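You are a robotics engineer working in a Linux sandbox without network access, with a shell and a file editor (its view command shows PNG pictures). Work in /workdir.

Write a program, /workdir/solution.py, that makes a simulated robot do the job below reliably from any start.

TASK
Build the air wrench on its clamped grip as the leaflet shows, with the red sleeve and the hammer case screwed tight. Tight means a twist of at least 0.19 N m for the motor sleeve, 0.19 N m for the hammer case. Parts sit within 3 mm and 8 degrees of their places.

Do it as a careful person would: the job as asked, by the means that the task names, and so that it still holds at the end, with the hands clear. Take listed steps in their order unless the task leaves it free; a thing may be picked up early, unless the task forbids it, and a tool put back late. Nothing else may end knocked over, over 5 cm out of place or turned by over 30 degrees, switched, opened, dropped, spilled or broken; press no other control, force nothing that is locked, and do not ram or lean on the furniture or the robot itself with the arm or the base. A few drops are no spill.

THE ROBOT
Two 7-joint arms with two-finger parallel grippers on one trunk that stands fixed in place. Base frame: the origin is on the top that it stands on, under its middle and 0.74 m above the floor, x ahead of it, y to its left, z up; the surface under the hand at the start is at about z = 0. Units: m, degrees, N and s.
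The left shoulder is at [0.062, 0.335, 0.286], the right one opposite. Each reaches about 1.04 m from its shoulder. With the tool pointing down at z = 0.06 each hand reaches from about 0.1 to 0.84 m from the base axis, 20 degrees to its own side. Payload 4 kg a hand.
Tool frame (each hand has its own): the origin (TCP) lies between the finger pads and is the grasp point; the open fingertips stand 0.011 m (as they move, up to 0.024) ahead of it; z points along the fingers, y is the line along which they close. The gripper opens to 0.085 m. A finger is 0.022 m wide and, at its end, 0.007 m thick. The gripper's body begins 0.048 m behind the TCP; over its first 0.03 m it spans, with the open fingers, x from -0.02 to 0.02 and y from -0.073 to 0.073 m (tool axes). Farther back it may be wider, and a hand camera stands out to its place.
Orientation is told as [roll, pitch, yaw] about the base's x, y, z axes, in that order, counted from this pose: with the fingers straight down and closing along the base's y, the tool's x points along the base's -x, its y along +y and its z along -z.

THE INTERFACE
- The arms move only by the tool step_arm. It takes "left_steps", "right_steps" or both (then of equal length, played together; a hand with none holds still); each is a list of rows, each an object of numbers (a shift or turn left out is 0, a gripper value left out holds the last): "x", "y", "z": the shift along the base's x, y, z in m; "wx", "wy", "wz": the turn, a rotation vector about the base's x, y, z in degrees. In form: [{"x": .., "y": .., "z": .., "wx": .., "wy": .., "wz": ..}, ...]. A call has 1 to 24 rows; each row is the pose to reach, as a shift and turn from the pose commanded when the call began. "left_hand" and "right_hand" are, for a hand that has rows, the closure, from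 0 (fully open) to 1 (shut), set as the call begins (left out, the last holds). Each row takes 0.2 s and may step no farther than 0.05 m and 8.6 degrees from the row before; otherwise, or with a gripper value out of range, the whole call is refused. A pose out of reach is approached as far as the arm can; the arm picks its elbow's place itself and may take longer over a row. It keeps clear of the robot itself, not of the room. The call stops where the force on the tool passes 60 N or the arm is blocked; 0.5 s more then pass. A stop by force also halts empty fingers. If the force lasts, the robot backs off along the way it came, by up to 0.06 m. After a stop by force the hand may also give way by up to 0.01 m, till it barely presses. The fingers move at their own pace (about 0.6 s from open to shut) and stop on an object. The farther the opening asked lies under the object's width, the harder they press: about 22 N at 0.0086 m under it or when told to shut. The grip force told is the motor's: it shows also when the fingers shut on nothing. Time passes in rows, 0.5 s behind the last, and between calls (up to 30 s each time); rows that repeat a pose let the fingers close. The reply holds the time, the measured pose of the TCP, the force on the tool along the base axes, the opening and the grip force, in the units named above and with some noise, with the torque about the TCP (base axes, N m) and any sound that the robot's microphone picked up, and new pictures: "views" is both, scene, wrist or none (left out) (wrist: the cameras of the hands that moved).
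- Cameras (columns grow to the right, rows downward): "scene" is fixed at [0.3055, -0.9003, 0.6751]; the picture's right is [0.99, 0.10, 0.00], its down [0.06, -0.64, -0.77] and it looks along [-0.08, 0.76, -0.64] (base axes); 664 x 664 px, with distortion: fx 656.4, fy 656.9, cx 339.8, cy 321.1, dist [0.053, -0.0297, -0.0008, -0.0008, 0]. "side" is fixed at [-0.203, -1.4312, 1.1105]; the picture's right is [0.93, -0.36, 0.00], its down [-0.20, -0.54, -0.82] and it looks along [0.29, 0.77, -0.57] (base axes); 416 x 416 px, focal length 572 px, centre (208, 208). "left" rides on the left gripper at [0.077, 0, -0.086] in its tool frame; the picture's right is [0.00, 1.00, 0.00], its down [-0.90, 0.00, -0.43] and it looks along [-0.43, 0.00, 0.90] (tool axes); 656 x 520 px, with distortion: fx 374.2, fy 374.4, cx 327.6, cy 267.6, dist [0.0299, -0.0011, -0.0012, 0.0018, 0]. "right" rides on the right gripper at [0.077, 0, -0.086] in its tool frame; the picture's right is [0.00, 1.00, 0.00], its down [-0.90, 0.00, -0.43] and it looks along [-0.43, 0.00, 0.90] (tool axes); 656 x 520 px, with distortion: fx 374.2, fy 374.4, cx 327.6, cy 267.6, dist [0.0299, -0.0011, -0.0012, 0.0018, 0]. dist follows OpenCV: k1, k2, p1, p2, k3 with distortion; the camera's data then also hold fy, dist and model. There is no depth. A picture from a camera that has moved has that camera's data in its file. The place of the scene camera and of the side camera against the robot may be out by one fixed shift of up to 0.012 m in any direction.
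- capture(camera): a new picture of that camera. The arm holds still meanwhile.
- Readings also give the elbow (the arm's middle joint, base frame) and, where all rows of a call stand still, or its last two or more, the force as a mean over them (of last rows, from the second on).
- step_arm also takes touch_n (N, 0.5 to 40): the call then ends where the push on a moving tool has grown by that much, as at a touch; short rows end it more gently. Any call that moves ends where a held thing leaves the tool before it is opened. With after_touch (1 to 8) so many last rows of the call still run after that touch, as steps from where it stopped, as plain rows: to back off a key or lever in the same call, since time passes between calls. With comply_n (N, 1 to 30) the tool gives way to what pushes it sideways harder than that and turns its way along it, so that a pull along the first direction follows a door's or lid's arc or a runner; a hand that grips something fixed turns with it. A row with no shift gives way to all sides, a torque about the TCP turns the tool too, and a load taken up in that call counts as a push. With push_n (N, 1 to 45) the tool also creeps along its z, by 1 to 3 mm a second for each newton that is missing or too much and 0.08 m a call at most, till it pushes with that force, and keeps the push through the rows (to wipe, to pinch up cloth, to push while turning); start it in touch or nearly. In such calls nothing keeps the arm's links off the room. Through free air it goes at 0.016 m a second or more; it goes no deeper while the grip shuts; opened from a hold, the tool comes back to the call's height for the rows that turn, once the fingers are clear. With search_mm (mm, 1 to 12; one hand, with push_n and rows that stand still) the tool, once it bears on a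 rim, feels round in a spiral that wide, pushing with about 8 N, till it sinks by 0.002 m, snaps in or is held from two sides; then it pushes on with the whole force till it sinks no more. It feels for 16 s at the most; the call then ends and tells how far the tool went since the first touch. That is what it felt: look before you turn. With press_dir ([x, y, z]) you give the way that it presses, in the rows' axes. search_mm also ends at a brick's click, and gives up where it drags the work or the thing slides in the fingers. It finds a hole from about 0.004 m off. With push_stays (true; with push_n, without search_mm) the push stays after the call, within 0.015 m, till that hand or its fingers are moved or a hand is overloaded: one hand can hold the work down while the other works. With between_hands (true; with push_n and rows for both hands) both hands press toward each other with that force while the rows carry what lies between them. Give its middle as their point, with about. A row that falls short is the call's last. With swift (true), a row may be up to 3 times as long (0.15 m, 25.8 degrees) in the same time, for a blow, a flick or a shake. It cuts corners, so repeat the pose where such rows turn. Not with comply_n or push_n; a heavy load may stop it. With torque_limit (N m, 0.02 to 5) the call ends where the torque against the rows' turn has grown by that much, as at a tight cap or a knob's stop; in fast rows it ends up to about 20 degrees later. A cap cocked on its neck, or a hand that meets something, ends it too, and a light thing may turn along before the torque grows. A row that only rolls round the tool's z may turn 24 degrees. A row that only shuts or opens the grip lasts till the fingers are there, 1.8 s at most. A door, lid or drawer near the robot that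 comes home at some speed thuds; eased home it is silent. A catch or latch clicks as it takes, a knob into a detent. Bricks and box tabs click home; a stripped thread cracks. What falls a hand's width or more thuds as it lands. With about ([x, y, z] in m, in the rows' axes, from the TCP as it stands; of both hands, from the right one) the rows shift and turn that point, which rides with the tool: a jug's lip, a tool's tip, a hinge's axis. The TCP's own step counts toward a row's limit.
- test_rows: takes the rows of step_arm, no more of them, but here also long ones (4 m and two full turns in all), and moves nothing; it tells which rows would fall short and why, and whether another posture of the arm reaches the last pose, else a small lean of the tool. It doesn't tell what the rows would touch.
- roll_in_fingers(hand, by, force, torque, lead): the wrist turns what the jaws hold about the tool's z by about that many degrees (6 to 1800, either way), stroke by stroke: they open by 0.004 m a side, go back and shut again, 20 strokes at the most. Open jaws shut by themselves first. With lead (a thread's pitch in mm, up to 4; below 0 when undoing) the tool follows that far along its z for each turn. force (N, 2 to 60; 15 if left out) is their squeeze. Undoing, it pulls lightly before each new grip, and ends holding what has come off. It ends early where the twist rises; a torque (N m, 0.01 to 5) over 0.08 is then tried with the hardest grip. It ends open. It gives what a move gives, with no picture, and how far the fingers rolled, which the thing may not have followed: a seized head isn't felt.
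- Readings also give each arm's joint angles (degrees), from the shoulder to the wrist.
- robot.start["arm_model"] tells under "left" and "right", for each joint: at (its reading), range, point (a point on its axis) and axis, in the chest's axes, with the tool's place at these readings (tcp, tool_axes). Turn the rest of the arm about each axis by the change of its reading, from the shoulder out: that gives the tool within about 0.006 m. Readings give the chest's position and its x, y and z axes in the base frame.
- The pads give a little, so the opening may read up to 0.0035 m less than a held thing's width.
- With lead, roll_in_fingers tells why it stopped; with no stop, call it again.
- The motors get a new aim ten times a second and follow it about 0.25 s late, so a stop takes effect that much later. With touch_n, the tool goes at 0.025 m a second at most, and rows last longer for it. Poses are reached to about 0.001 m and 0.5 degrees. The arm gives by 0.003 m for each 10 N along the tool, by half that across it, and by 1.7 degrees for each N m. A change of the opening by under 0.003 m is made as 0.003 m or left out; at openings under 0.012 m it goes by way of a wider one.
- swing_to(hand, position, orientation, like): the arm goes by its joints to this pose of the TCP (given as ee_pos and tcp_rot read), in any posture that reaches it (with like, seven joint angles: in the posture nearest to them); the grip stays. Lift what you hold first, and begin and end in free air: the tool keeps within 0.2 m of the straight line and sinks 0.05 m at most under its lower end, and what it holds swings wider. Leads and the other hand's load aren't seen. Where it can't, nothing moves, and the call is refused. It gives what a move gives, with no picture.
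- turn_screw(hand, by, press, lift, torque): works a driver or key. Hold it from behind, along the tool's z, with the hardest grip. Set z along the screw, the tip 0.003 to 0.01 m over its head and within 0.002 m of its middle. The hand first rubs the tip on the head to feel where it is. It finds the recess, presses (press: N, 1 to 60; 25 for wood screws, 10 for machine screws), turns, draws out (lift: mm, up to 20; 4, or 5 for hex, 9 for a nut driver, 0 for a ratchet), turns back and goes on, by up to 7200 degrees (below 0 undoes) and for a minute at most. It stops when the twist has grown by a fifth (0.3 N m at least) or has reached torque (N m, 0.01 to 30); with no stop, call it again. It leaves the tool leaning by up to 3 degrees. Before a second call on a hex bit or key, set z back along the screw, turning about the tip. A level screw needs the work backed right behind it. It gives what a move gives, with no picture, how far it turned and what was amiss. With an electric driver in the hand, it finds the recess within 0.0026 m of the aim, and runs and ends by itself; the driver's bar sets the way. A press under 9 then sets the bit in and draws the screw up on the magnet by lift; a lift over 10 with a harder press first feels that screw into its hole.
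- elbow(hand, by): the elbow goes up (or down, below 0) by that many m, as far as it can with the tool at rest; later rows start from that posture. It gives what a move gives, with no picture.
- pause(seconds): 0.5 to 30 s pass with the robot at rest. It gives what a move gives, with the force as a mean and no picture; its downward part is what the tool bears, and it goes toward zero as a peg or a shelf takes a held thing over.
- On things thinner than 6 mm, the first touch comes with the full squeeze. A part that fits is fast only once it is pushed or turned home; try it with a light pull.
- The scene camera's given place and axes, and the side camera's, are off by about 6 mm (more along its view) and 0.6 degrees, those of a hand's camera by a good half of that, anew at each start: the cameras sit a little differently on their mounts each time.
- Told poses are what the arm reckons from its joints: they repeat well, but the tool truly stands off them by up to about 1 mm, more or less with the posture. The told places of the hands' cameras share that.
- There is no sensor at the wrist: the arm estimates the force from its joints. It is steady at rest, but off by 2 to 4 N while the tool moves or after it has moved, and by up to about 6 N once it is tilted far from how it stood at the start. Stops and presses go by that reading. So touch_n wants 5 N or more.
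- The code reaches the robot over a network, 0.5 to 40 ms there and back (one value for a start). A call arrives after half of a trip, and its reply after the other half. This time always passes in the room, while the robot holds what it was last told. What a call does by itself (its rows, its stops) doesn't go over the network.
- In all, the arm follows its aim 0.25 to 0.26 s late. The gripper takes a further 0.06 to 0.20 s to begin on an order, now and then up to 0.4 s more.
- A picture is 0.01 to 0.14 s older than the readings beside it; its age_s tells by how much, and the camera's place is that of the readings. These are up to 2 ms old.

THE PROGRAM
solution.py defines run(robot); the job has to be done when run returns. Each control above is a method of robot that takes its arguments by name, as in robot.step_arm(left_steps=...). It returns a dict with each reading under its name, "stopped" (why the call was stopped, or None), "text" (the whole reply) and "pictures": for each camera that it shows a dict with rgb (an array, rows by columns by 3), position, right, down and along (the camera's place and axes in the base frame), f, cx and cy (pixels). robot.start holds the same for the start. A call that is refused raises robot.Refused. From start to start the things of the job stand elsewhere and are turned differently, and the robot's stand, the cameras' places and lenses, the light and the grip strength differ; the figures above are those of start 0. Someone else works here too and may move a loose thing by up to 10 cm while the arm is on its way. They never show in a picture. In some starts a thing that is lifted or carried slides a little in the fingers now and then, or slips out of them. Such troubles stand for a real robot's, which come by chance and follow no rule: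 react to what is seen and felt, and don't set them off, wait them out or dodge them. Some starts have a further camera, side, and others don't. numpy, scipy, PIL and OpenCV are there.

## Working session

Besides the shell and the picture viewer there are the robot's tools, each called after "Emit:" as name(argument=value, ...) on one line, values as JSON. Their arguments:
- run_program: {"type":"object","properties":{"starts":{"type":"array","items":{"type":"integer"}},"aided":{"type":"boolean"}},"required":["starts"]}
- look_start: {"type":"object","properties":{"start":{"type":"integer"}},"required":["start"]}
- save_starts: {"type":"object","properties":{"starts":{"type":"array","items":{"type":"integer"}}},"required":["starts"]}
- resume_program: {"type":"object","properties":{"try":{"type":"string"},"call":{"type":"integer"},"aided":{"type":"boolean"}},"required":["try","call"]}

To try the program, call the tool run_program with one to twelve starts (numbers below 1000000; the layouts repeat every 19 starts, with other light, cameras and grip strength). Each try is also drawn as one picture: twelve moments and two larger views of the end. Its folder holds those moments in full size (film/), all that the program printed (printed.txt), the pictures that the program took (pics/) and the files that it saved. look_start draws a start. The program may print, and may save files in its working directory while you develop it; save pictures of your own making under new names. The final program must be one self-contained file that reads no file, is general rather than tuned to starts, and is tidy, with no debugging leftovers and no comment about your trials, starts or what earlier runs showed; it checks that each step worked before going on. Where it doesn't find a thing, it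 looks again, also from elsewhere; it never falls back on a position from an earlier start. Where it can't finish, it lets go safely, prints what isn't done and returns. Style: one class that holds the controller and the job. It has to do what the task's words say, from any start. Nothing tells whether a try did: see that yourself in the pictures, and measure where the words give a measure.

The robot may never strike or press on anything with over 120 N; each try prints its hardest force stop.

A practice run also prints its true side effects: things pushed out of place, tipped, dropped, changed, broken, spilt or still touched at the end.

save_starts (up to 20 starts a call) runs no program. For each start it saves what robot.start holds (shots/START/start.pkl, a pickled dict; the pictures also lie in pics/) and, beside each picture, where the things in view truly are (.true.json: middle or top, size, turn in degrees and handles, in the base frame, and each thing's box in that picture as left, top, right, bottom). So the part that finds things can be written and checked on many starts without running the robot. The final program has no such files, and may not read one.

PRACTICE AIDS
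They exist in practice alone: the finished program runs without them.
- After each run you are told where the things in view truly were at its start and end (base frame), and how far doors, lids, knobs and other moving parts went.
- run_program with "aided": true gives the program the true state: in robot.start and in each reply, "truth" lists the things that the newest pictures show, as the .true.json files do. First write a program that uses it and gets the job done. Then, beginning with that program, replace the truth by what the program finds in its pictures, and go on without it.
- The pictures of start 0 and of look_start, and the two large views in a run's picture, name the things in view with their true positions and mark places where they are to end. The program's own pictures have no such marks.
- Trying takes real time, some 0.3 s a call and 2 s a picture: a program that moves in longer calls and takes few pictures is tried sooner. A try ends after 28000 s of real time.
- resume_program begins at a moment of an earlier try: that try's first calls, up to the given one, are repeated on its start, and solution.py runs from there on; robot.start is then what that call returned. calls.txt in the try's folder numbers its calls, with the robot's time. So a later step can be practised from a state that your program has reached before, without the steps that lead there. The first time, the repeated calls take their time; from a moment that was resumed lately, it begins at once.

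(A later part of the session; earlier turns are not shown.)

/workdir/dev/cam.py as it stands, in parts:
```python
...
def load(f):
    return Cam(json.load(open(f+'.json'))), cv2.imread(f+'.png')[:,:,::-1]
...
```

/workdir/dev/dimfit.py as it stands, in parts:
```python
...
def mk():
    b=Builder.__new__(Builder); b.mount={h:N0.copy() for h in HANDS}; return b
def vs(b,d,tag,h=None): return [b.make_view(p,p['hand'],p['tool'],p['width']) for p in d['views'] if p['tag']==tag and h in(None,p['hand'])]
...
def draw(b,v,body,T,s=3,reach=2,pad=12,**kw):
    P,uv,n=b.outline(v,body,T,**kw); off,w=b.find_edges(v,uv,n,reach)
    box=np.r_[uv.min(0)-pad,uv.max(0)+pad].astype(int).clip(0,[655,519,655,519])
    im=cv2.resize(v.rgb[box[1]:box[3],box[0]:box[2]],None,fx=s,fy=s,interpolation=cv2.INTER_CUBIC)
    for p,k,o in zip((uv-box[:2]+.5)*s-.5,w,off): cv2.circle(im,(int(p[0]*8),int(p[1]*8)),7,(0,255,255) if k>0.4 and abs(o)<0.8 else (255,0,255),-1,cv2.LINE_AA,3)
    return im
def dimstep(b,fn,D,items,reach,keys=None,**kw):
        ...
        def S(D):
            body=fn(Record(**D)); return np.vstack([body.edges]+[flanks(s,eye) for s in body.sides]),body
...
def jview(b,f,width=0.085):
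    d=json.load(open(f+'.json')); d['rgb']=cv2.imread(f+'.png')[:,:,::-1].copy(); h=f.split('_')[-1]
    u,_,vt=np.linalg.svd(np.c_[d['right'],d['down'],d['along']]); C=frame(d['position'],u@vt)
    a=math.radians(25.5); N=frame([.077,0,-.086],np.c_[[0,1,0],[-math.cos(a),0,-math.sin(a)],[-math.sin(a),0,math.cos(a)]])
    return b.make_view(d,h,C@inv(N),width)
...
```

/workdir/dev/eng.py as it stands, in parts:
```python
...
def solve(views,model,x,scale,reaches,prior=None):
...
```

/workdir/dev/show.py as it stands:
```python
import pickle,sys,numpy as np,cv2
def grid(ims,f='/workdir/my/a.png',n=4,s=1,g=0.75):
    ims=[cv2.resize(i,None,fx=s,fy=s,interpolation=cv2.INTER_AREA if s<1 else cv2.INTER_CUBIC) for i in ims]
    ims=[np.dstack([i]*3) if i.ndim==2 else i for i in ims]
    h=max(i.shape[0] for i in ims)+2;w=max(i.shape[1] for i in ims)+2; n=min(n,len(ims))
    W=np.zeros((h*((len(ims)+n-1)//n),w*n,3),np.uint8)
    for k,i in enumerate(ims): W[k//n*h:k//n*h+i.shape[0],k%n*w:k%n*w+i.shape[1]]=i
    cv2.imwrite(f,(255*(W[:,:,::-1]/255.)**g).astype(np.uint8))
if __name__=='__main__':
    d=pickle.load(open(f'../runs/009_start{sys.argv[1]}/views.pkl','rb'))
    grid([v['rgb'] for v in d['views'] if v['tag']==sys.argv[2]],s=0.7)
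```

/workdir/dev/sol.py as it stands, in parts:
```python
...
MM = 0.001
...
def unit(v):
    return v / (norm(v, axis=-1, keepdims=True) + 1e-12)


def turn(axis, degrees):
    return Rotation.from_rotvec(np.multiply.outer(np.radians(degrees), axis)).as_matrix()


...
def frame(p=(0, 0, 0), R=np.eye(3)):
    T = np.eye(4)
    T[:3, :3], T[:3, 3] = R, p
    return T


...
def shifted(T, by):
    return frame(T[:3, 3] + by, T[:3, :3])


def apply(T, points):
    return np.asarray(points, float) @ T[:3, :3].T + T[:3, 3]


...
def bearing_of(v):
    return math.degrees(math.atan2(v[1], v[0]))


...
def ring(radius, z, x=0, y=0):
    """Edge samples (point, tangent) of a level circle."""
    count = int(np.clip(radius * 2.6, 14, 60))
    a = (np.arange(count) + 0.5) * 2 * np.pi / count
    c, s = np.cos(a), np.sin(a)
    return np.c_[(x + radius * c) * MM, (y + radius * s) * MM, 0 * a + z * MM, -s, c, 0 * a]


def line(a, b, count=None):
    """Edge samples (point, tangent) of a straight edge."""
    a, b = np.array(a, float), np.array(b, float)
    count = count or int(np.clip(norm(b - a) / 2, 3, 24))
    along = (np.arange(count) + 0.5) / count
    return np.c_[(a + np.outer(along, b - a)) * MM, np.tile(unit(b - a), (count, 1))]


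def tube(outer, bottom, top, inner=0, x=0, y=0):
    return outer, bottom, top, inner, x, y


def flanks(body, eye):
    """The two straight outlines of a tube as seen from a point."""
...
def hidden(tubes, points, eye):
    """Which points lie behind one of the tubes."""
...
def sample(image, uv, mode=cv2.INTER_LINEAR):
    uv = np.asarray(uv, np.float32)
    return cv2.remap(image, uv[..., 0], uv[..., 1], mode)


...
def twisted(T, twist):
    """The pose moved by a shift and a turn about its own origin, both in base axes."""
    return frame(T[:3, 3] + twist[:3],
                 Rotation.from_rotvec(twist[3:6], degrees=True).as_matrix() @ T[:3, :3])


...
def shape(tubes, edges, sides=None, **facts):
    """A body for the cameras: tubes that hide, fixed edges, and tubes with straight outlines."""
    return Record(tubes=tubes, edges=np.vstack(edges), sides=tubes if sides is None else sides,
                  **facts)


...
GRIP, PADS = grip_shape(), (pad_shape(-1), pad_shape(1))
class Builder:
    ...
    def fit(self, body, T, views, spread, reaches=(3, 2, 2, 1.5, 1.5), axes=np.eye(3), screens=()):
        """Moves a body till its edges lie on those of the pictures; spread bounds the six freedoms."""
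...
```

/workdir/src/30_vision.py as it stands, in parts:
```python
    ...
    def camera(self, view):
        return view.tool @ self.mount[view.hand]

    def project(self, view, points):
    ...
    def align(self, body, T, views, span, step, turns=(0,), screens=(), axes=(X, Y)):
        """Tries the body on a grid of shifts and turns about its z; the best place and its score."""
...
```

```bash
cd /workdir/dev; cat >> dimfit.py <<'E'
import glob
MT=None
def baked(v,m):
    v.tool0=v.tool; v.tool=v.tool@m@inv(N0); return v
def old003():
    b=mk(); b.mount=pickle.load(open('mounts.pkl','rb'))[0][0]; V={}
    for f in glob.glob('../runs/003_start0/pics/*.png'):
        if '/000' in f: continue
        v=jview(b,f[:-4]); v.tool=shifted(v.tool,-np.array([.92,-.64,0] if v.hand=='left' else [-.19,1.41,-.3])*MM); V[int(f.split('/')[-1][:3])]=baked(v,b.mount[v.hand])
    return V
def start_views(st,tags=('cal',)):
    d=pickle.load(open(f'../runs/009_start{st}/views.pkl','rb')); b=mk(); b.mount=pickle.load(open('mounts.pkl','rb'))[st][0]
    return [baked(v,b.mount[v.hand]) for t in tags for v in vs(b,d,t)],d['truth']
def near(b,V,p,dmax=0.26,m=40):
    o=[]
    for v in V:
        u=b.project(v,np.array(p))
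        if m<u[0]<656-m and m<u[1]<320 and norm(b.camera(v)[:3,3]-p)<dmax: o.append(v)
    return o
def dims(b,fn,D,items,keys,spread,reaches=(3,3,2,2,2,1.5,1.5,1.5)):
    "items: [T,views]"
    spread=np.array(spread,float)
    for reach in reaches:
        H=np.eye(len(keys))*.3; g=np.zeros(len(keys)); ms=[]
        for it in items:
            body=fn(Record(**D)); it[0],_=b.fit(body,it[0],it[1],spread,(reach,)); T=it[0]; JJ=[];BB=[];rr=[];ww=[]
            for v in it[1]:
                eye=apply(inv(T),b.camera(v)[:3,3]); s0=np.vstack([body.edges]+[flanks(s,eye) for s in body.sides]); P=apply(T,s0[:,:3]); uv=b.project(v,P); n=unit(b.project(v,P+1e-4*s0[:,3:]@T[:3,:3].T)-uv)[:,::-1]*[1,-1]
                ok=~hidden(body.tubes,s0[:,:3],eye)&(sample(v.free,uv[None],cv2.INTER_NEAREST)[0]>0)
                if ok.sum()<3: continue
                J,r,w=dimstep(b,fn,D,[(v,T)],reach,keys)
                B=np.array([((b.project(v,apply(twisted(T,e*spread*.01),s0[:,:3]))-uv)*n).sum(1)[ok]*100 for e in np.eye(6)]).T
                JJ.append(J);BB.append(B);rr.append(r);ww.append(w)
            if not JJ: continue
            J,B,r,w=map(np.concatenate,(JJ,BB,rr,ww)); ms.append(np.median(abs(r[w>.2]))) if (w>.2).any() else 0
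            w=w/(1+(r/(0.3*reach))**2); Bi=inv(B.T@(B*w[:,None])+np.eye(6)); JB=J.T@(B*w[:,None])
            H+=J.T@(J*w[:,None])-JB@Bi@JB.T; g+=J.T@(w*r)-JB@Bi@B.T@(w*r)
        for k,x in zip(keys,np.linalg.solve(H,g)): D[k]=round(float(D[k]+np.clip(1.4*x,-1,1)),2)
    print(D,'res %.2f'%np.median(ms),len(items),sum(len(i[1]) for i in items))
def dcrop(b,v,body,T,n=300,**kw):
    im=draw(b,v,body,T,1,**kw); return draw(b,v,body,T,n/max(im.shape),**kw)
E
cat > partdims.py <<'E'
from dimfit import *
import sys
def notches(d,z):
    E=[]
    for s in(1,-1): E+=[line((s*22.5,y,z),(s*25.5,y,z),4) for y in(-d.nw,d.nw)]+[line((s*d.nd,-1.8,z),(s*d.nd,1.8,z),4)]
    return E
def slots(d,z):
    return [np.c_[l[:,:3]@turn(Z,a).T,l[:,3:]@turn(Z,a).T] for a in range(0,360,60) for l in[line((9,y,z),(18,y,z)) for y in(-d.sw,d.sw)]]
M={
'sealed bearing':(lambda d:shape([tube(d.r,0,d.h,d.ri)],[ring(d.r,d.h-.5),ring(d.o1,d.h),ring(d.o0,d.h),ring(d.ri,d.h-.5),ring(d.r,0.5)]),dict(r=14,h=10,o1=11.8,o0=8.2,ri=6),0),
'bronze end plate':(lambda d:shape([tube(d.r,0,d.h,d.ri)],[ring(d.r,d.h),ring(d.rc,d.h),ring(d.r,0.3)]+notches(d,d.h)),dict(r=25.8,h=12,rc=7.3,ri=6.5,nw=2.5,nd=21.5),180),
'alloy end plate':(lambda d:shape([tube(d.r,0,d.f,d.ri),tube(d.r,d.f,d.h,14.3)],[ring(d.r,d.h),ring(d.rc,d.h),ring(d.ri,d.f),ring(d.r,0.3)]+notches(d,d.h)),dict(r=25.8,h=12,rc=15.3,ri=6.5,f=7,nw=2.5,nd=21.5),180),
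'motor cylinder':(lambda d:shape([tube(d.r,0,d.h,d.ri)],[ring(d.r,d.h),ring(d.ri,d.h),ring(d.r,0.3),ring(d.ri,0.3)]+notches(d,d.h)),dict(r=25.8,h=40,ri=20.2,nw=2.5,nd=21.5),180),
'vane rotor':(lambda d:shape([tube(d.rs,0,d.z0),tube(d.r,d.z0,d.z1),tube(d.rs,d.z1,d.h-1)],[ring(d.r,d.z0),ring(d.r,d.z1),ring(d.rt,d.h)]+slots(d,d.z1)),dict(r=19,rs=6,z0=12,z1=52,h=82,rt=5,sw=2.1),60),
'hammer cage':(lambda d:shape([tube(d.r,0,d.f,d.ri),tube(d.r,d.f,d.h,d.rb)],[ring(d.r,d.h),ring(d.rb,d.h),ring(d.ri,d.f),ring(d.r,0.3)]+[ring(d.rp,d.h,s*d.px) for s in(1,-1)]),dict(r=21.8,h=44,rb=10,ri=6.5,f=20,rp=4.8,px=15.5),180),
'cam bush':(lambda d:shape([tube(d.r,0,d.h,d.ri)],[ring(d.r,d.h),ring(d.ri,d.h),ring(d.r,0.3)]),dict(r=8.8,h=12,ri=4.6),0),
'hammer pin':(lambda d:shape([tube(d.r,0.5,d.h-.8)],[ring(d.rt,d.h),ring(d.r,0.5)]),dict(r=4,h=29,rt=3.5),0),
}
if __name__=='__main__':
  b=mk(); data=[(list(old003().values())+start_views(0)[0],start_views(0)[1])]+[start_views(s) for s in range(1,9)]; ims=[]
  for V,_ in data:
    for v in V: v.soft=v.soft.astype(np.float32)
  for name,(fn,D,sym) in M.items():
    if len(sys.argv)>1 and not any(a in name for a in sys.argv[1:]): continue
    items=[]
    for V,truth in data:
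        for t in truth:
            if t['name']!=name: continue
            W=near(b,V,np.array(t['centre']))[:5]
            if len(W)<2: continue
            T,sc=b.align(fn(Record(**D)),frame([*t['centre'][:2],0.0005]),W,.002,.0005,np.arange(0,sym or 1,3))
            for v in W: v.edges=None
            if sym: print('%d/%d'%(bearing_of(T[:3,0]),t['yaw']%sym),end=' ')
            items.append([T,W])
    print(name,end=' '); dims(b,fn,D,items,list(D),[.003,.003,0,0,0,5 if sym else 0])
    ims+=[dcrop(b,items[0][1][k],fn(Record(**D)),items[0][0]) for k in(0,1)]
  grid(ims,n=6)
E
time python3 partdims.py
```

```text
sealed bearing {'r': 13.68, 'h': 8.98, 'o1': 11.74, 'o0': 8.19, 'ri': 6.52} res 0.56 7 28
174/173 89/91 171/170 bronze end plate {'r': 25.8, 'h': 10.9, 'rc': 7.26, 'ri': 6.5, 'nw': 2.3, 'nd': 21.67} res 0.48 3 12
99/122 165/165 75/74 alloy end plate {'r': 25.63, 'h': 11.77, 'rc': 15.27, 'ri': 6.3, 'f': 5.58, 'nw': 2.31, 'nd': 21.77} res 0.58 3 13
81/80 84/83 motor cylinder {'r': 25.83, 'h': 39.43, 'ri': 20.71, 'nw': 2.52, 'nd': 21.05} res 0.43 2 4
6/37 36/7 45/14 vane rotor Traceback (most recent call last):
  File "/workdir/dev/partdims.py", line 35, in <module>
    print(name,end=' '); dims(b,fn,D,items,list(D),[.003,.003,0,0,0,5 if sym else 0])
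                         ~~~~^^^^^^^^^^^^^^^^^^^^^^^^^^^^^^^^^^^^^^^^^^^^^^^^^^^^^^^^
  File "/workdir/dev/dimfit.py", line 76, in dims
    J,r,w=dimstep(b,fn,D,[(v,T)],reach,keys)
          ~~~~~~~^^^^^^^^^^^^^^^^^^^^^^^^^^^
  File "/workdir/dev/dimfit.py", line 33, in dimstep
    J.append(((b.project(v,apply(T,s1[:,:3]))-uv)*n).sum(1)[ok]/e)
               ~~~~~~~~~~~~~~~~~~~~~~~~~~~~~~^~~
ValueError: operands could not be broadcast together with shapes (238,2) (240,2) 

real	0m12.128s
user	0m10.878s
sys	0m1.445s
```

View /workdir/my/a.png

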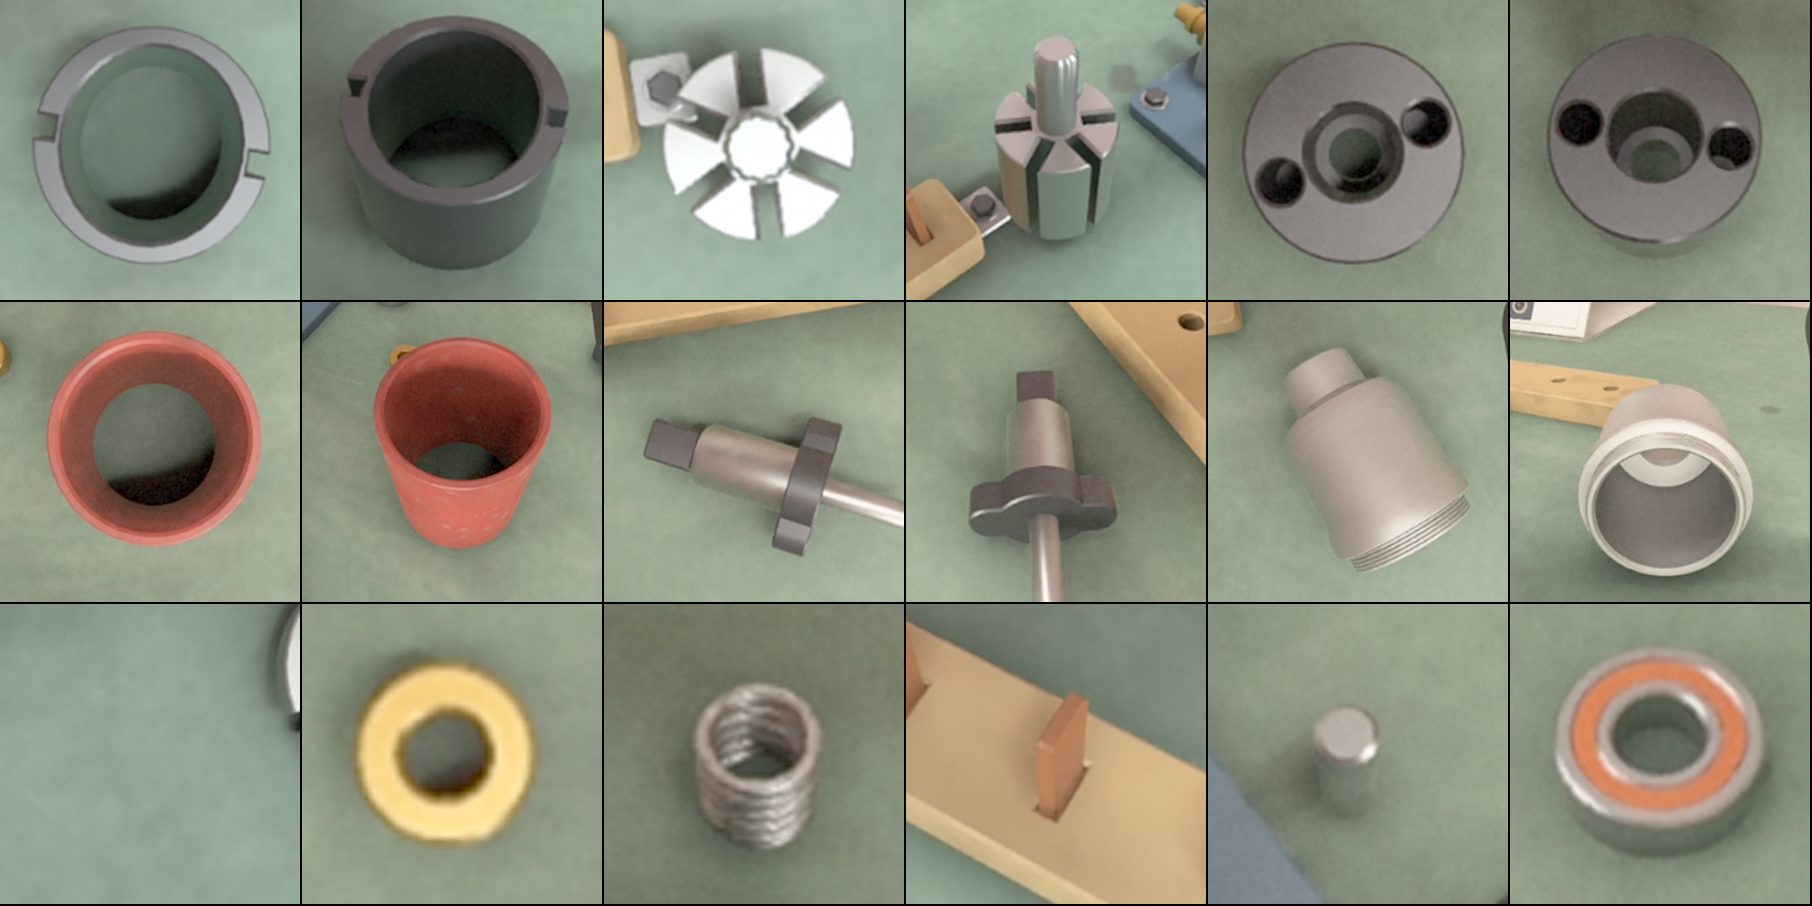

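```bash
cd /workdir/dev; sed -i 's/    spread=np.array(spread,float)/    spread=np.array(spread,float); D.update({k:D[k]+0.0013*(i+1) for i,k in enumerate(keys)})/; s/D\[k\]=round(float(D\[k\]+np.clip(1.4\*x,-1,1)),2)/D[k]=float(D[k]+np.clip(1.4*x,-1,1))/; s/    print(D,.res/    print({k:round(x,2) for k,x in D.items()},'"'"'res/' dimfit.py; sed -i 's/0.0005\]),W/0.0]),W/; s/range(1,9)/range(1,12)/' partdims.py; rm ../my/a.png; python3 partdims.py
```

```text
sealed bearing {'r': 13.75, 'h': 9.31, 'o1': 11.78, 'o0': 8.16, 'ri': 6.53} res 0.51 8 33
174/173 89/91 171/170 bronze end plate {'r': 25.79, 'h': 11.35, 'rc': 7.27, 'ri': 6.51, 'nw': 2.29, 'nd': 21.68} res 0.43 3 12
96/122 165/165 75/74 165/165 18/19 alloy end plate {'r': 25.68, 'h': 11.62, 'rc': 15.34, 'ri': 6.33, 'f': 5.35, 'nw': 2.34, 'nd': 21.67} res 0.50 5 20
78/80 84/83 motor cylinder {'r': 25.9, 'h': 39.32, 'ri': 20.68, 'nw': 2.38, 'nd': 21.4} res 0.44 2 4
6/37 36/7 45/14 vane rotor {'r': 18.92, 'rs': 5.92, 'z0': 13.22, 'z1': 51.92, 'h': 81.91, 'rt': 4.62, 'sw': 1.94} res 0.44 3 9
111/112 12/13 129/128 150/152 165/165 9/9 hammer cage {'r': 21.94, 'h': 42.88, 'rb': 9.45, 'ri': 5.86, 'f': 21.24, 'rp': 4.42, 'px': 15.56} res 0.35 6 19
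cam bush {'r': 8.72, 'h': 11.22, 'ri': 4.61} res 0.46 5 18
hammer pin {'r': 3.88, 'h': 28.77, 'rt': 3.19} res 0.36 8 37
```

View /workdir/my/a.png

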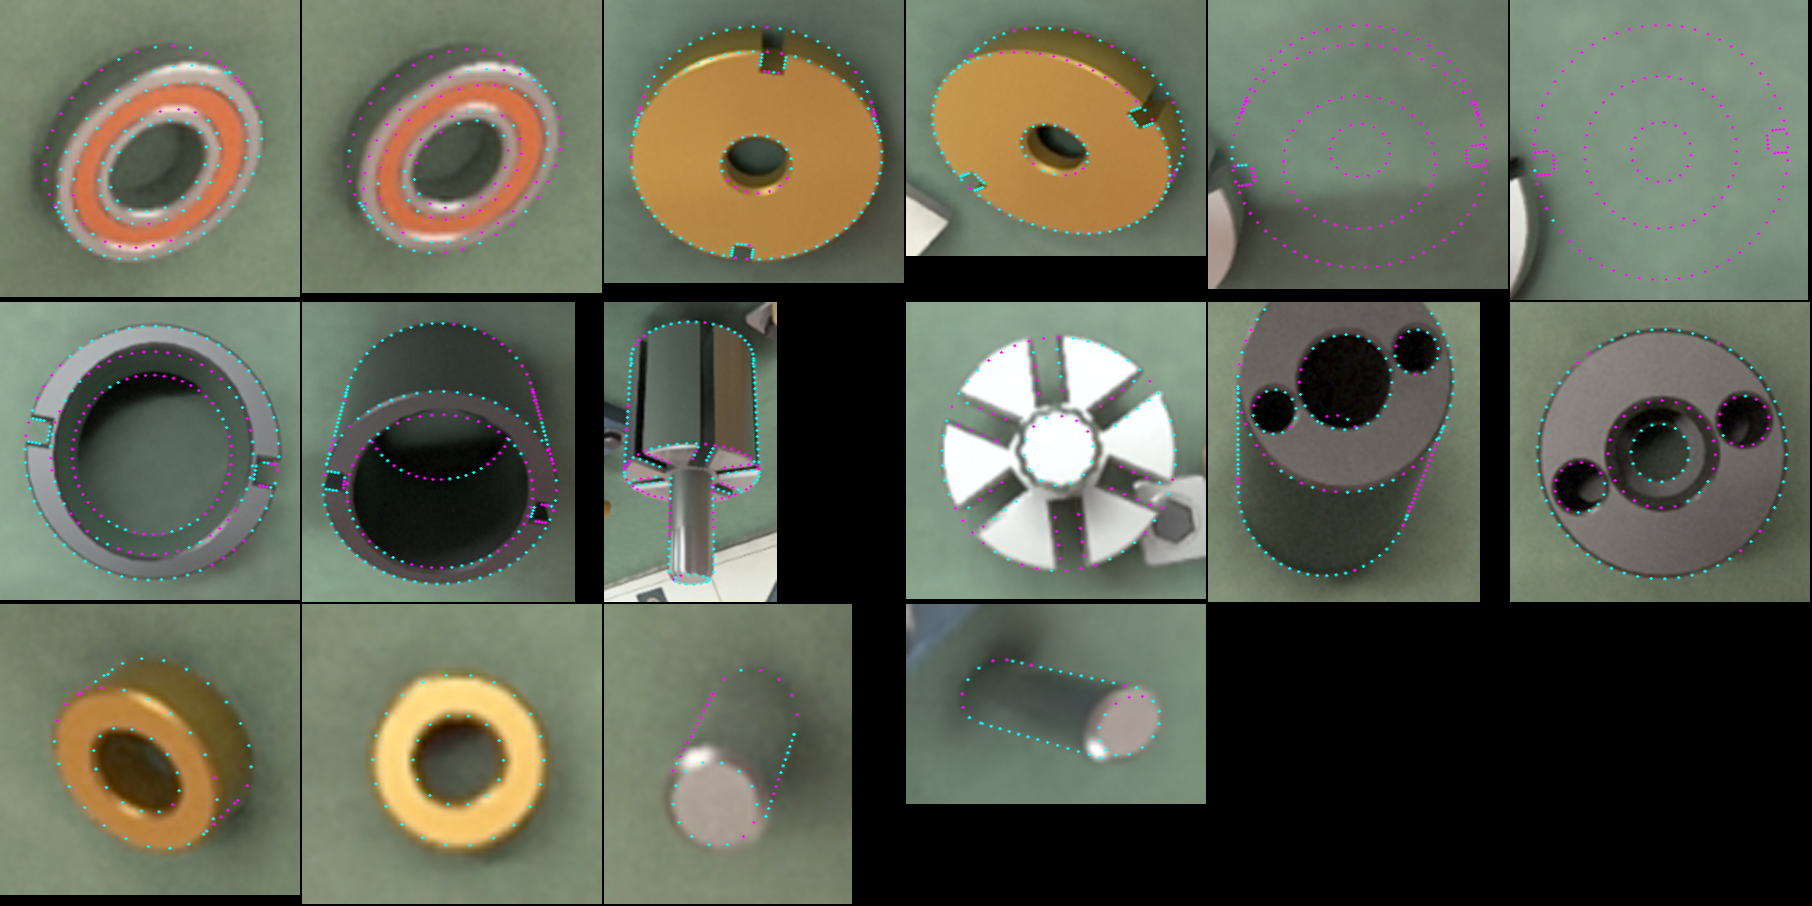

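```bash
cd /workdir/dev; cat >> dimfit.py <<'E'
def rectv(b,v,o,u,w,hw,hh,res=0.2,grid=10):
    a,c=np.meshgrid(np.arange(-hw,hw,res),np.arange(hh,-hh,-res)); im=sample(v.rgb,b.project(v,np.array(o)+(a[...,None]*u+c[...,None]*w)*MM),cv2.INTER_CUBIC).copy()
    for k in range(-int(hw/grid),int(hw/grid)+1): x=int(round((k*grid+hw)/res)); im[::5,min(x,im.shape[1]-1)]=(0,255,255) if k else (255,255,0)
    for k in range(-int(hh/grid),int(hh/grid)+1): y=int(round((hh-k*grid)/res)); im[min(y,im.shape[0]-1),::5]=(0,255,255) if k else (255,255,0)
    return im
E
cat > t.py <<'E'
from dimfit import *
b=mk(); V=old003()
def d(a): return turn(Z,a)[:,0],turn(Z,a)[:,1]
grid([rectv(b,V[91],[.417,-.478,.03],*d(29),55,38,.15),rectv(b,V[82],[.42,-.345,.012],*d(76),55,28,.15)],n=2)
E
python3 t.py
```

```text
(no output)
```

View /workdir/my/a.png

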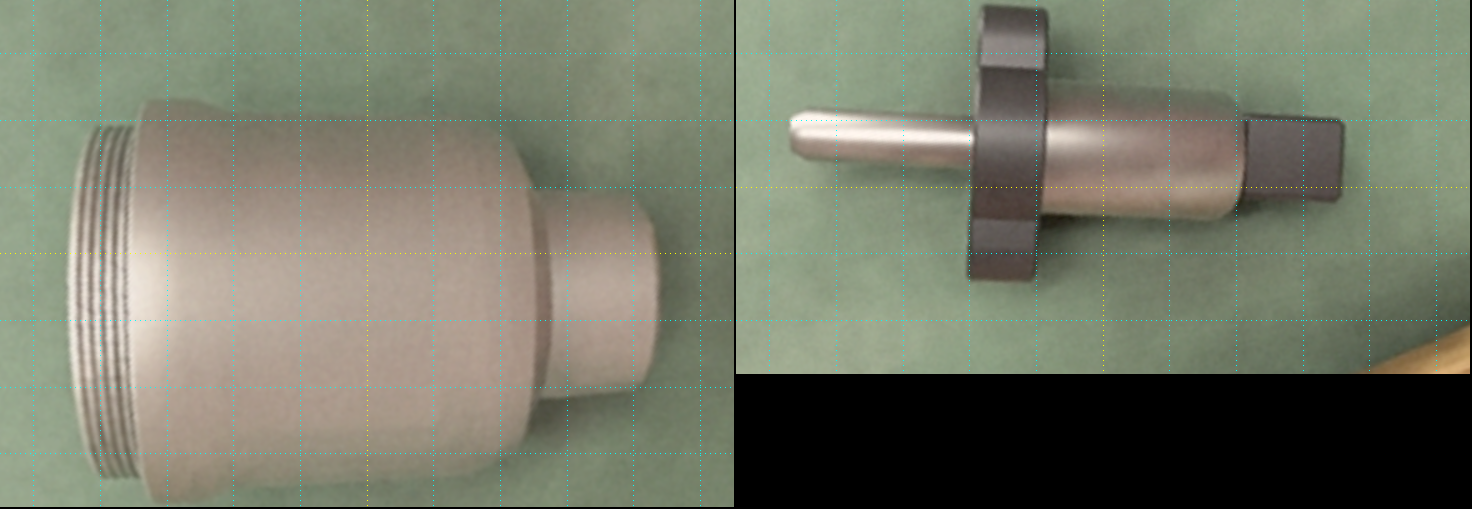

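```bash
cd /workdir/dev
cat > partdims2.py <<'E'
from dimfit import *
def box(x,y,z0,z1):
    E=[]
    for s in(1,-1):
        E+=[line((-x,s*y,z1),(x,s*y,z1),8),line((s*x,-y,z1),(s*x,y,z1),4)]
    return E
case=lambda d:shape([tube(d.rt,0,d.z1,d.ri),tube(d.rf,d.z1,d.z2,d.ri),tube(d.rb,d.z2+4,40,d.ri),tube(d.rb2,40,d.z3,d.ri),tube(d.rs,d.z3,d.z4,11),tube(d.rn,d.z4,d.h-1,11)],[ring(d.rt,0),ring(d.ri,0),ring(d.rf,d.z1),ring(d.rs,d.z4),ring(d.rn,d.h-1),ring(d.rb2,d.z3)])
def anvil(d):
    E=[ring(d.rf,d.z1),ring(d.rf,d.z2),ring(d.rs,d.z3),ring(d.rp,1)]
    for s in(1,-1):
        for t in(1,-1):
            E+=[line((s*d.lx,t*d.lw,d.z1),(s*d.lx,t*d.lw,d.z2),4),line((s*d.sq,t*d.sq,d.z3+1),(s*d.sq,t*d.sq,d.h),6)]+[line((s*14,t*d.lw,z),(s*20,t*d.lw,z),4) for z in(d.z1,d.z2)]
    E+=box(d.sq,d.sq,0,d.h)
    return shape([tube(d.rp,1,d.z1),tube(d.rf,d.z1,d.z2),tube(d.rs,d.z2,d.z3),tube(6.3,d.z3,d.h),tube(5,d.z1,d.z2,0,15.5),tube(5,d.z1,d.z2,0,-15.5)],E,[tube(d.rp,1,d.z1),tube(d.rs,d.z2,d.z3)])
sleeve=lambda d:shape([tube(d.r,0,d.h,d.ri)],[ring(d.r,d.h),ring(d.ri,d.h),ring(d.r,0),ring(d.rj,0)])
spring=lambda d:shape([tube(d.r,0,d.h,d.ri)],[ring(d.r,d.h),ring(d.ri,d.h),ring(d.r,0.5)])
if __name__=='__main__':
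  b=mk(); V=old003(); W,_=start_views(0,('cal','survey')); A=list(V.values())+W; ims=[]
  def lie(p,a,L): return frame(p,turn(Z,a)@np.c_[Y,Z,X])@frame([0,0,-L/2000])
  free=[.003,.003,.003,3,3,3]
  for fn,D,T,sp in((case,dict(rt=26.3,ri=24,z1=8,rf=30,z2=16,rb=27.7,rb2=27,z3=59,rs=22,z4=65.5,rn=15.5,h=83),lie([.4205,-.484,.028],29,83),free),
     (anvil,dict(rp=3.9,rf=13,rs=10,z1=28,z2=38,z3=67.5,h=82,sq=6.3,lx=20.5,lw=5),lie([.413,-.349,.012],74,82),free),
     (sleeve,dict(r=30,ri=27,rj=27,h=84),frame([.3,-.3,-.0006]),[.003,.003,0,0,0,0]),(spring,dict(r=7.5,ri=5.6,h=18),frame([.475,-.14,-.0006]),[.003,.003,0,0,0,0])):
    vv=near(b,A,apply(T,[0,0,.02]),.3); T,sc=b.align(fn(Record(**D)),T,vv,.01,.001,[-4,-2,0,2,4]); it=[[T,vv]]
    dims(b,fn,D,it,list(D),sp,(4,4,3,3,3,2,2,2,2,1.5,1.5,1.5)); T=it[0][0]; print(sc,T[:3,3]*1e3,T[:3,2],T[:3,0])
    vv.sort(key=lambda v:norm(b.camera(v)[:3,3]-T[:3,3])); ims+=[dcrop(b,v,fn(Record(**D)),T) for v in vv[:3]]
  grid(ims,n=6)
E
rm ../my/a.png; python3 partdims2.py
```

```text
{'rt': 25.18, 'ri': 22.57, 'z1': 7.21, 'rf': 29.56, 'z2': 16.01, 'rb': 27.87, 'rb2': 27.29, 'z3': 59.75, 'rs': 23.89, 'z4': 67.47, 'rn': 15.45, 'h': 85.14} res 0.35 1 2
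0.18992505454890427 [ 385.92 -503.52   30.48] [ 0.86  0.5  -0.08] [-0.5   0.87 -0.  ]
{'rp': 3.03, 'rf': 12.43, 'rs': 9.95, 'z1': 26.93, 'z2': 37.05, 'z3': 64.82, 'h': 81.72, 'sq': 6.35, 'lx': 19.88, 'lw': 4.71} res 0.47 1 6
0.2020743538585723 [ 401.44 -387.96   16.79] [ 0.28  0.95 -0.11] [-0.95  0.29  0.08]
{'r': 29.96, 'ri': 27.8, 'rj': 27.0, 'h': 81.79} res 0.27 1 4
0.3219020411054315 [ 304.38 -302.43   -0.6 ] [0. 0. 1.] [ 1.   -0.07  0.  ]
{'r': 7.17, 'ri': 7.16, 'h': 18.73} res 0.31 1 1
0.34744094488188976 [ 473.46 -141.21   -0.6 ] [0. 0. 1.] [1. 0. 0.]
```

View /workdir/my/a.png

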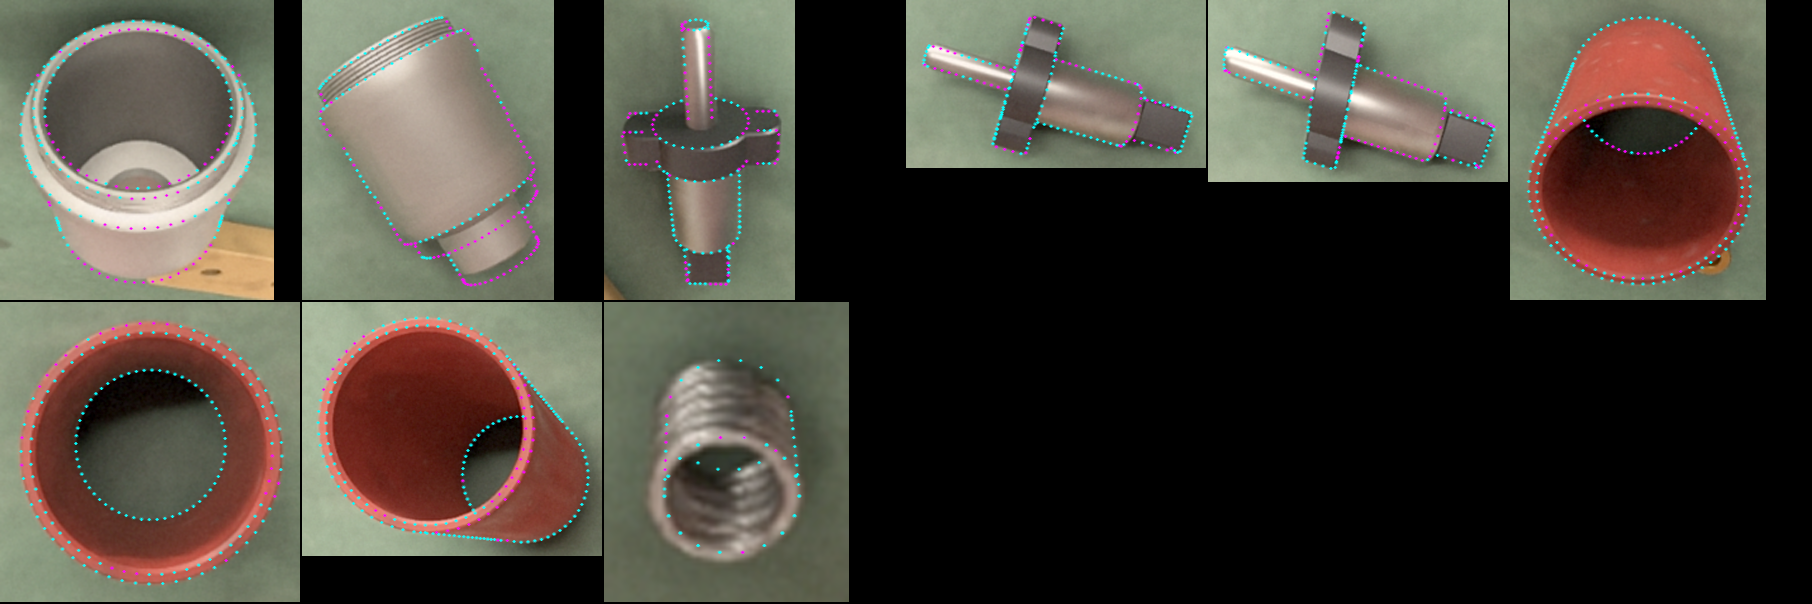

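```bash
cd /workdir/dev; cat > t.py <<'E'
from dimfit import *
b=mk(); S={}
top={'sealed bearing':(10,10),'bronze end plate':(15,12),'alloy end plate':(19,12),'motor cylinder':(23.8,40),'vane rotor':(14,52),'hammer cage':(20.5,43),'cam bush':(6.7,12),'hammer pin':(1,29),'cam spring':(7,18),'vane':(.3,43)}
B=[]
for st in range(12):
    V,truth=start_views(st,('survey',)); G=pickle.load(open('mounts.pkl','rb'))[st][1]['left']
    for v in V:
        L=np.log(v.soft+4); c=np.dstack([L[...,0]-L[...,1],L[...,2]-L[...,1],L.mean(2)]); s=c[::4,::4][v.free[::4,::4]>0]
        g=-(s[:,0]+s[:,1]); ref=np.median(s[g>np.percentile(g,55)],0)
        for _ in range(5): ref=np.median(s[norm(s[:,:2]-ref[:2],axis=1)<.08],0)
        B.append(ref); c=c-ref
        def add(n,P):
            uv=b.project(v,P); 
            if (sample(v.free,uv[None],0)[0]>0).all(): S.setdefault(n,[]).append(np.median(sample(c,uv[None])[0],0))
        for t in truth:
            if t['name'] in top: r,z=top[t['name']]; add(t['name'],ring(r,z)[:,:3]+[*t['centre'][:2],0])
        add('blue',apply(G,line((30,35,7),(80,35,7))[:,:3])); add('boss',apply(G,ring(19,41)[:,:3])); add('trigger',apply(G,ring(2,36,48)[:,:3]))
        vv=sorted([t['centre'] for t in truth if t['name']=='vane'],key=lambda c:c[1])
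        if len(vv)>2: add('wood',ring(2,18)[:,:3]+[*(np.add(vv[1],vv[2])/2)[:2],0])
        add('leaf',apply(G,line((300,-140,40),(300,140,40))[:,:3]))
print('bench',np.percentile(B,[2,50,98],axis=0).T.ravel())
for n,x in S.items(): print('%18s'%n,len(x),np.percentile(x,[5,50,95],axis=0).T.ravel())
E
python3 t.py
```

```text
bench [-0.39 -0.2  -0.12 -0.24 -0.15 -0.01  4.32  4.64  4.86]
  bronze end plate 34 [ 0.23  0.46  0.6  -0.66 -0.59 -0.29 -0.45  0.35  0.72]
        vane rotor 31 [ 0.16  0.2   0.23  0.11  0.15  0.18 -0.1   0.31  0.82]
    motor cylinder 30 [ 0.14  0.17  0.23  0.14  0.17  0.19 -0.79 -0.15  0.26]
              vane 219 [ 0.51  0.63  0.77 -0.33 -0.21 -0.09 -0.56 -0.12  0.19]
   alloy end plate 32 [0.18 0.21 0.27 0.12 0.13 0.14 0.2  0.64 0.82]
              blue 55 [-0.02  0.03  0.08  0.24  0.29  0.32 -0.35 -0.03  0.16]
              wood 39 [ 0.41  0.45  0.76 -0.38 -0.25 -0.21 -0.41  0.16  0.47]
    sealed bearing 81 [ 0.41  0.62  0.79 -0.15 -0.03  0.09 -0.25  0.17  0.57]
        hammer pin 88 [ 0.15  0.19  0.25  0.11  0.15  0.18 -0.04  0.66  0.89]
              boss 47 [0.18 0.21 0.24 0.12 0.13 0.15 0.3  0.68 0.82]
           trigger 50 [ 0.8   0.95  1.19  0.02  0.08  0.11 -0.6  -0.01  0.2 ]
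          cam bush 40 [ 0.25  0.42  0.51 -0.53 -0.43 -0.21 -0.29  0.25  0.62]
              leaf 15 [0.2  0.23 0.25 0.08 0.1  0.12 0.35 0.58 0.8 ]
       hammer cage 34 [ 0.14  0.16  0.2   0.14  0.16  0.18 -0.68 -0.19  0.18]
```

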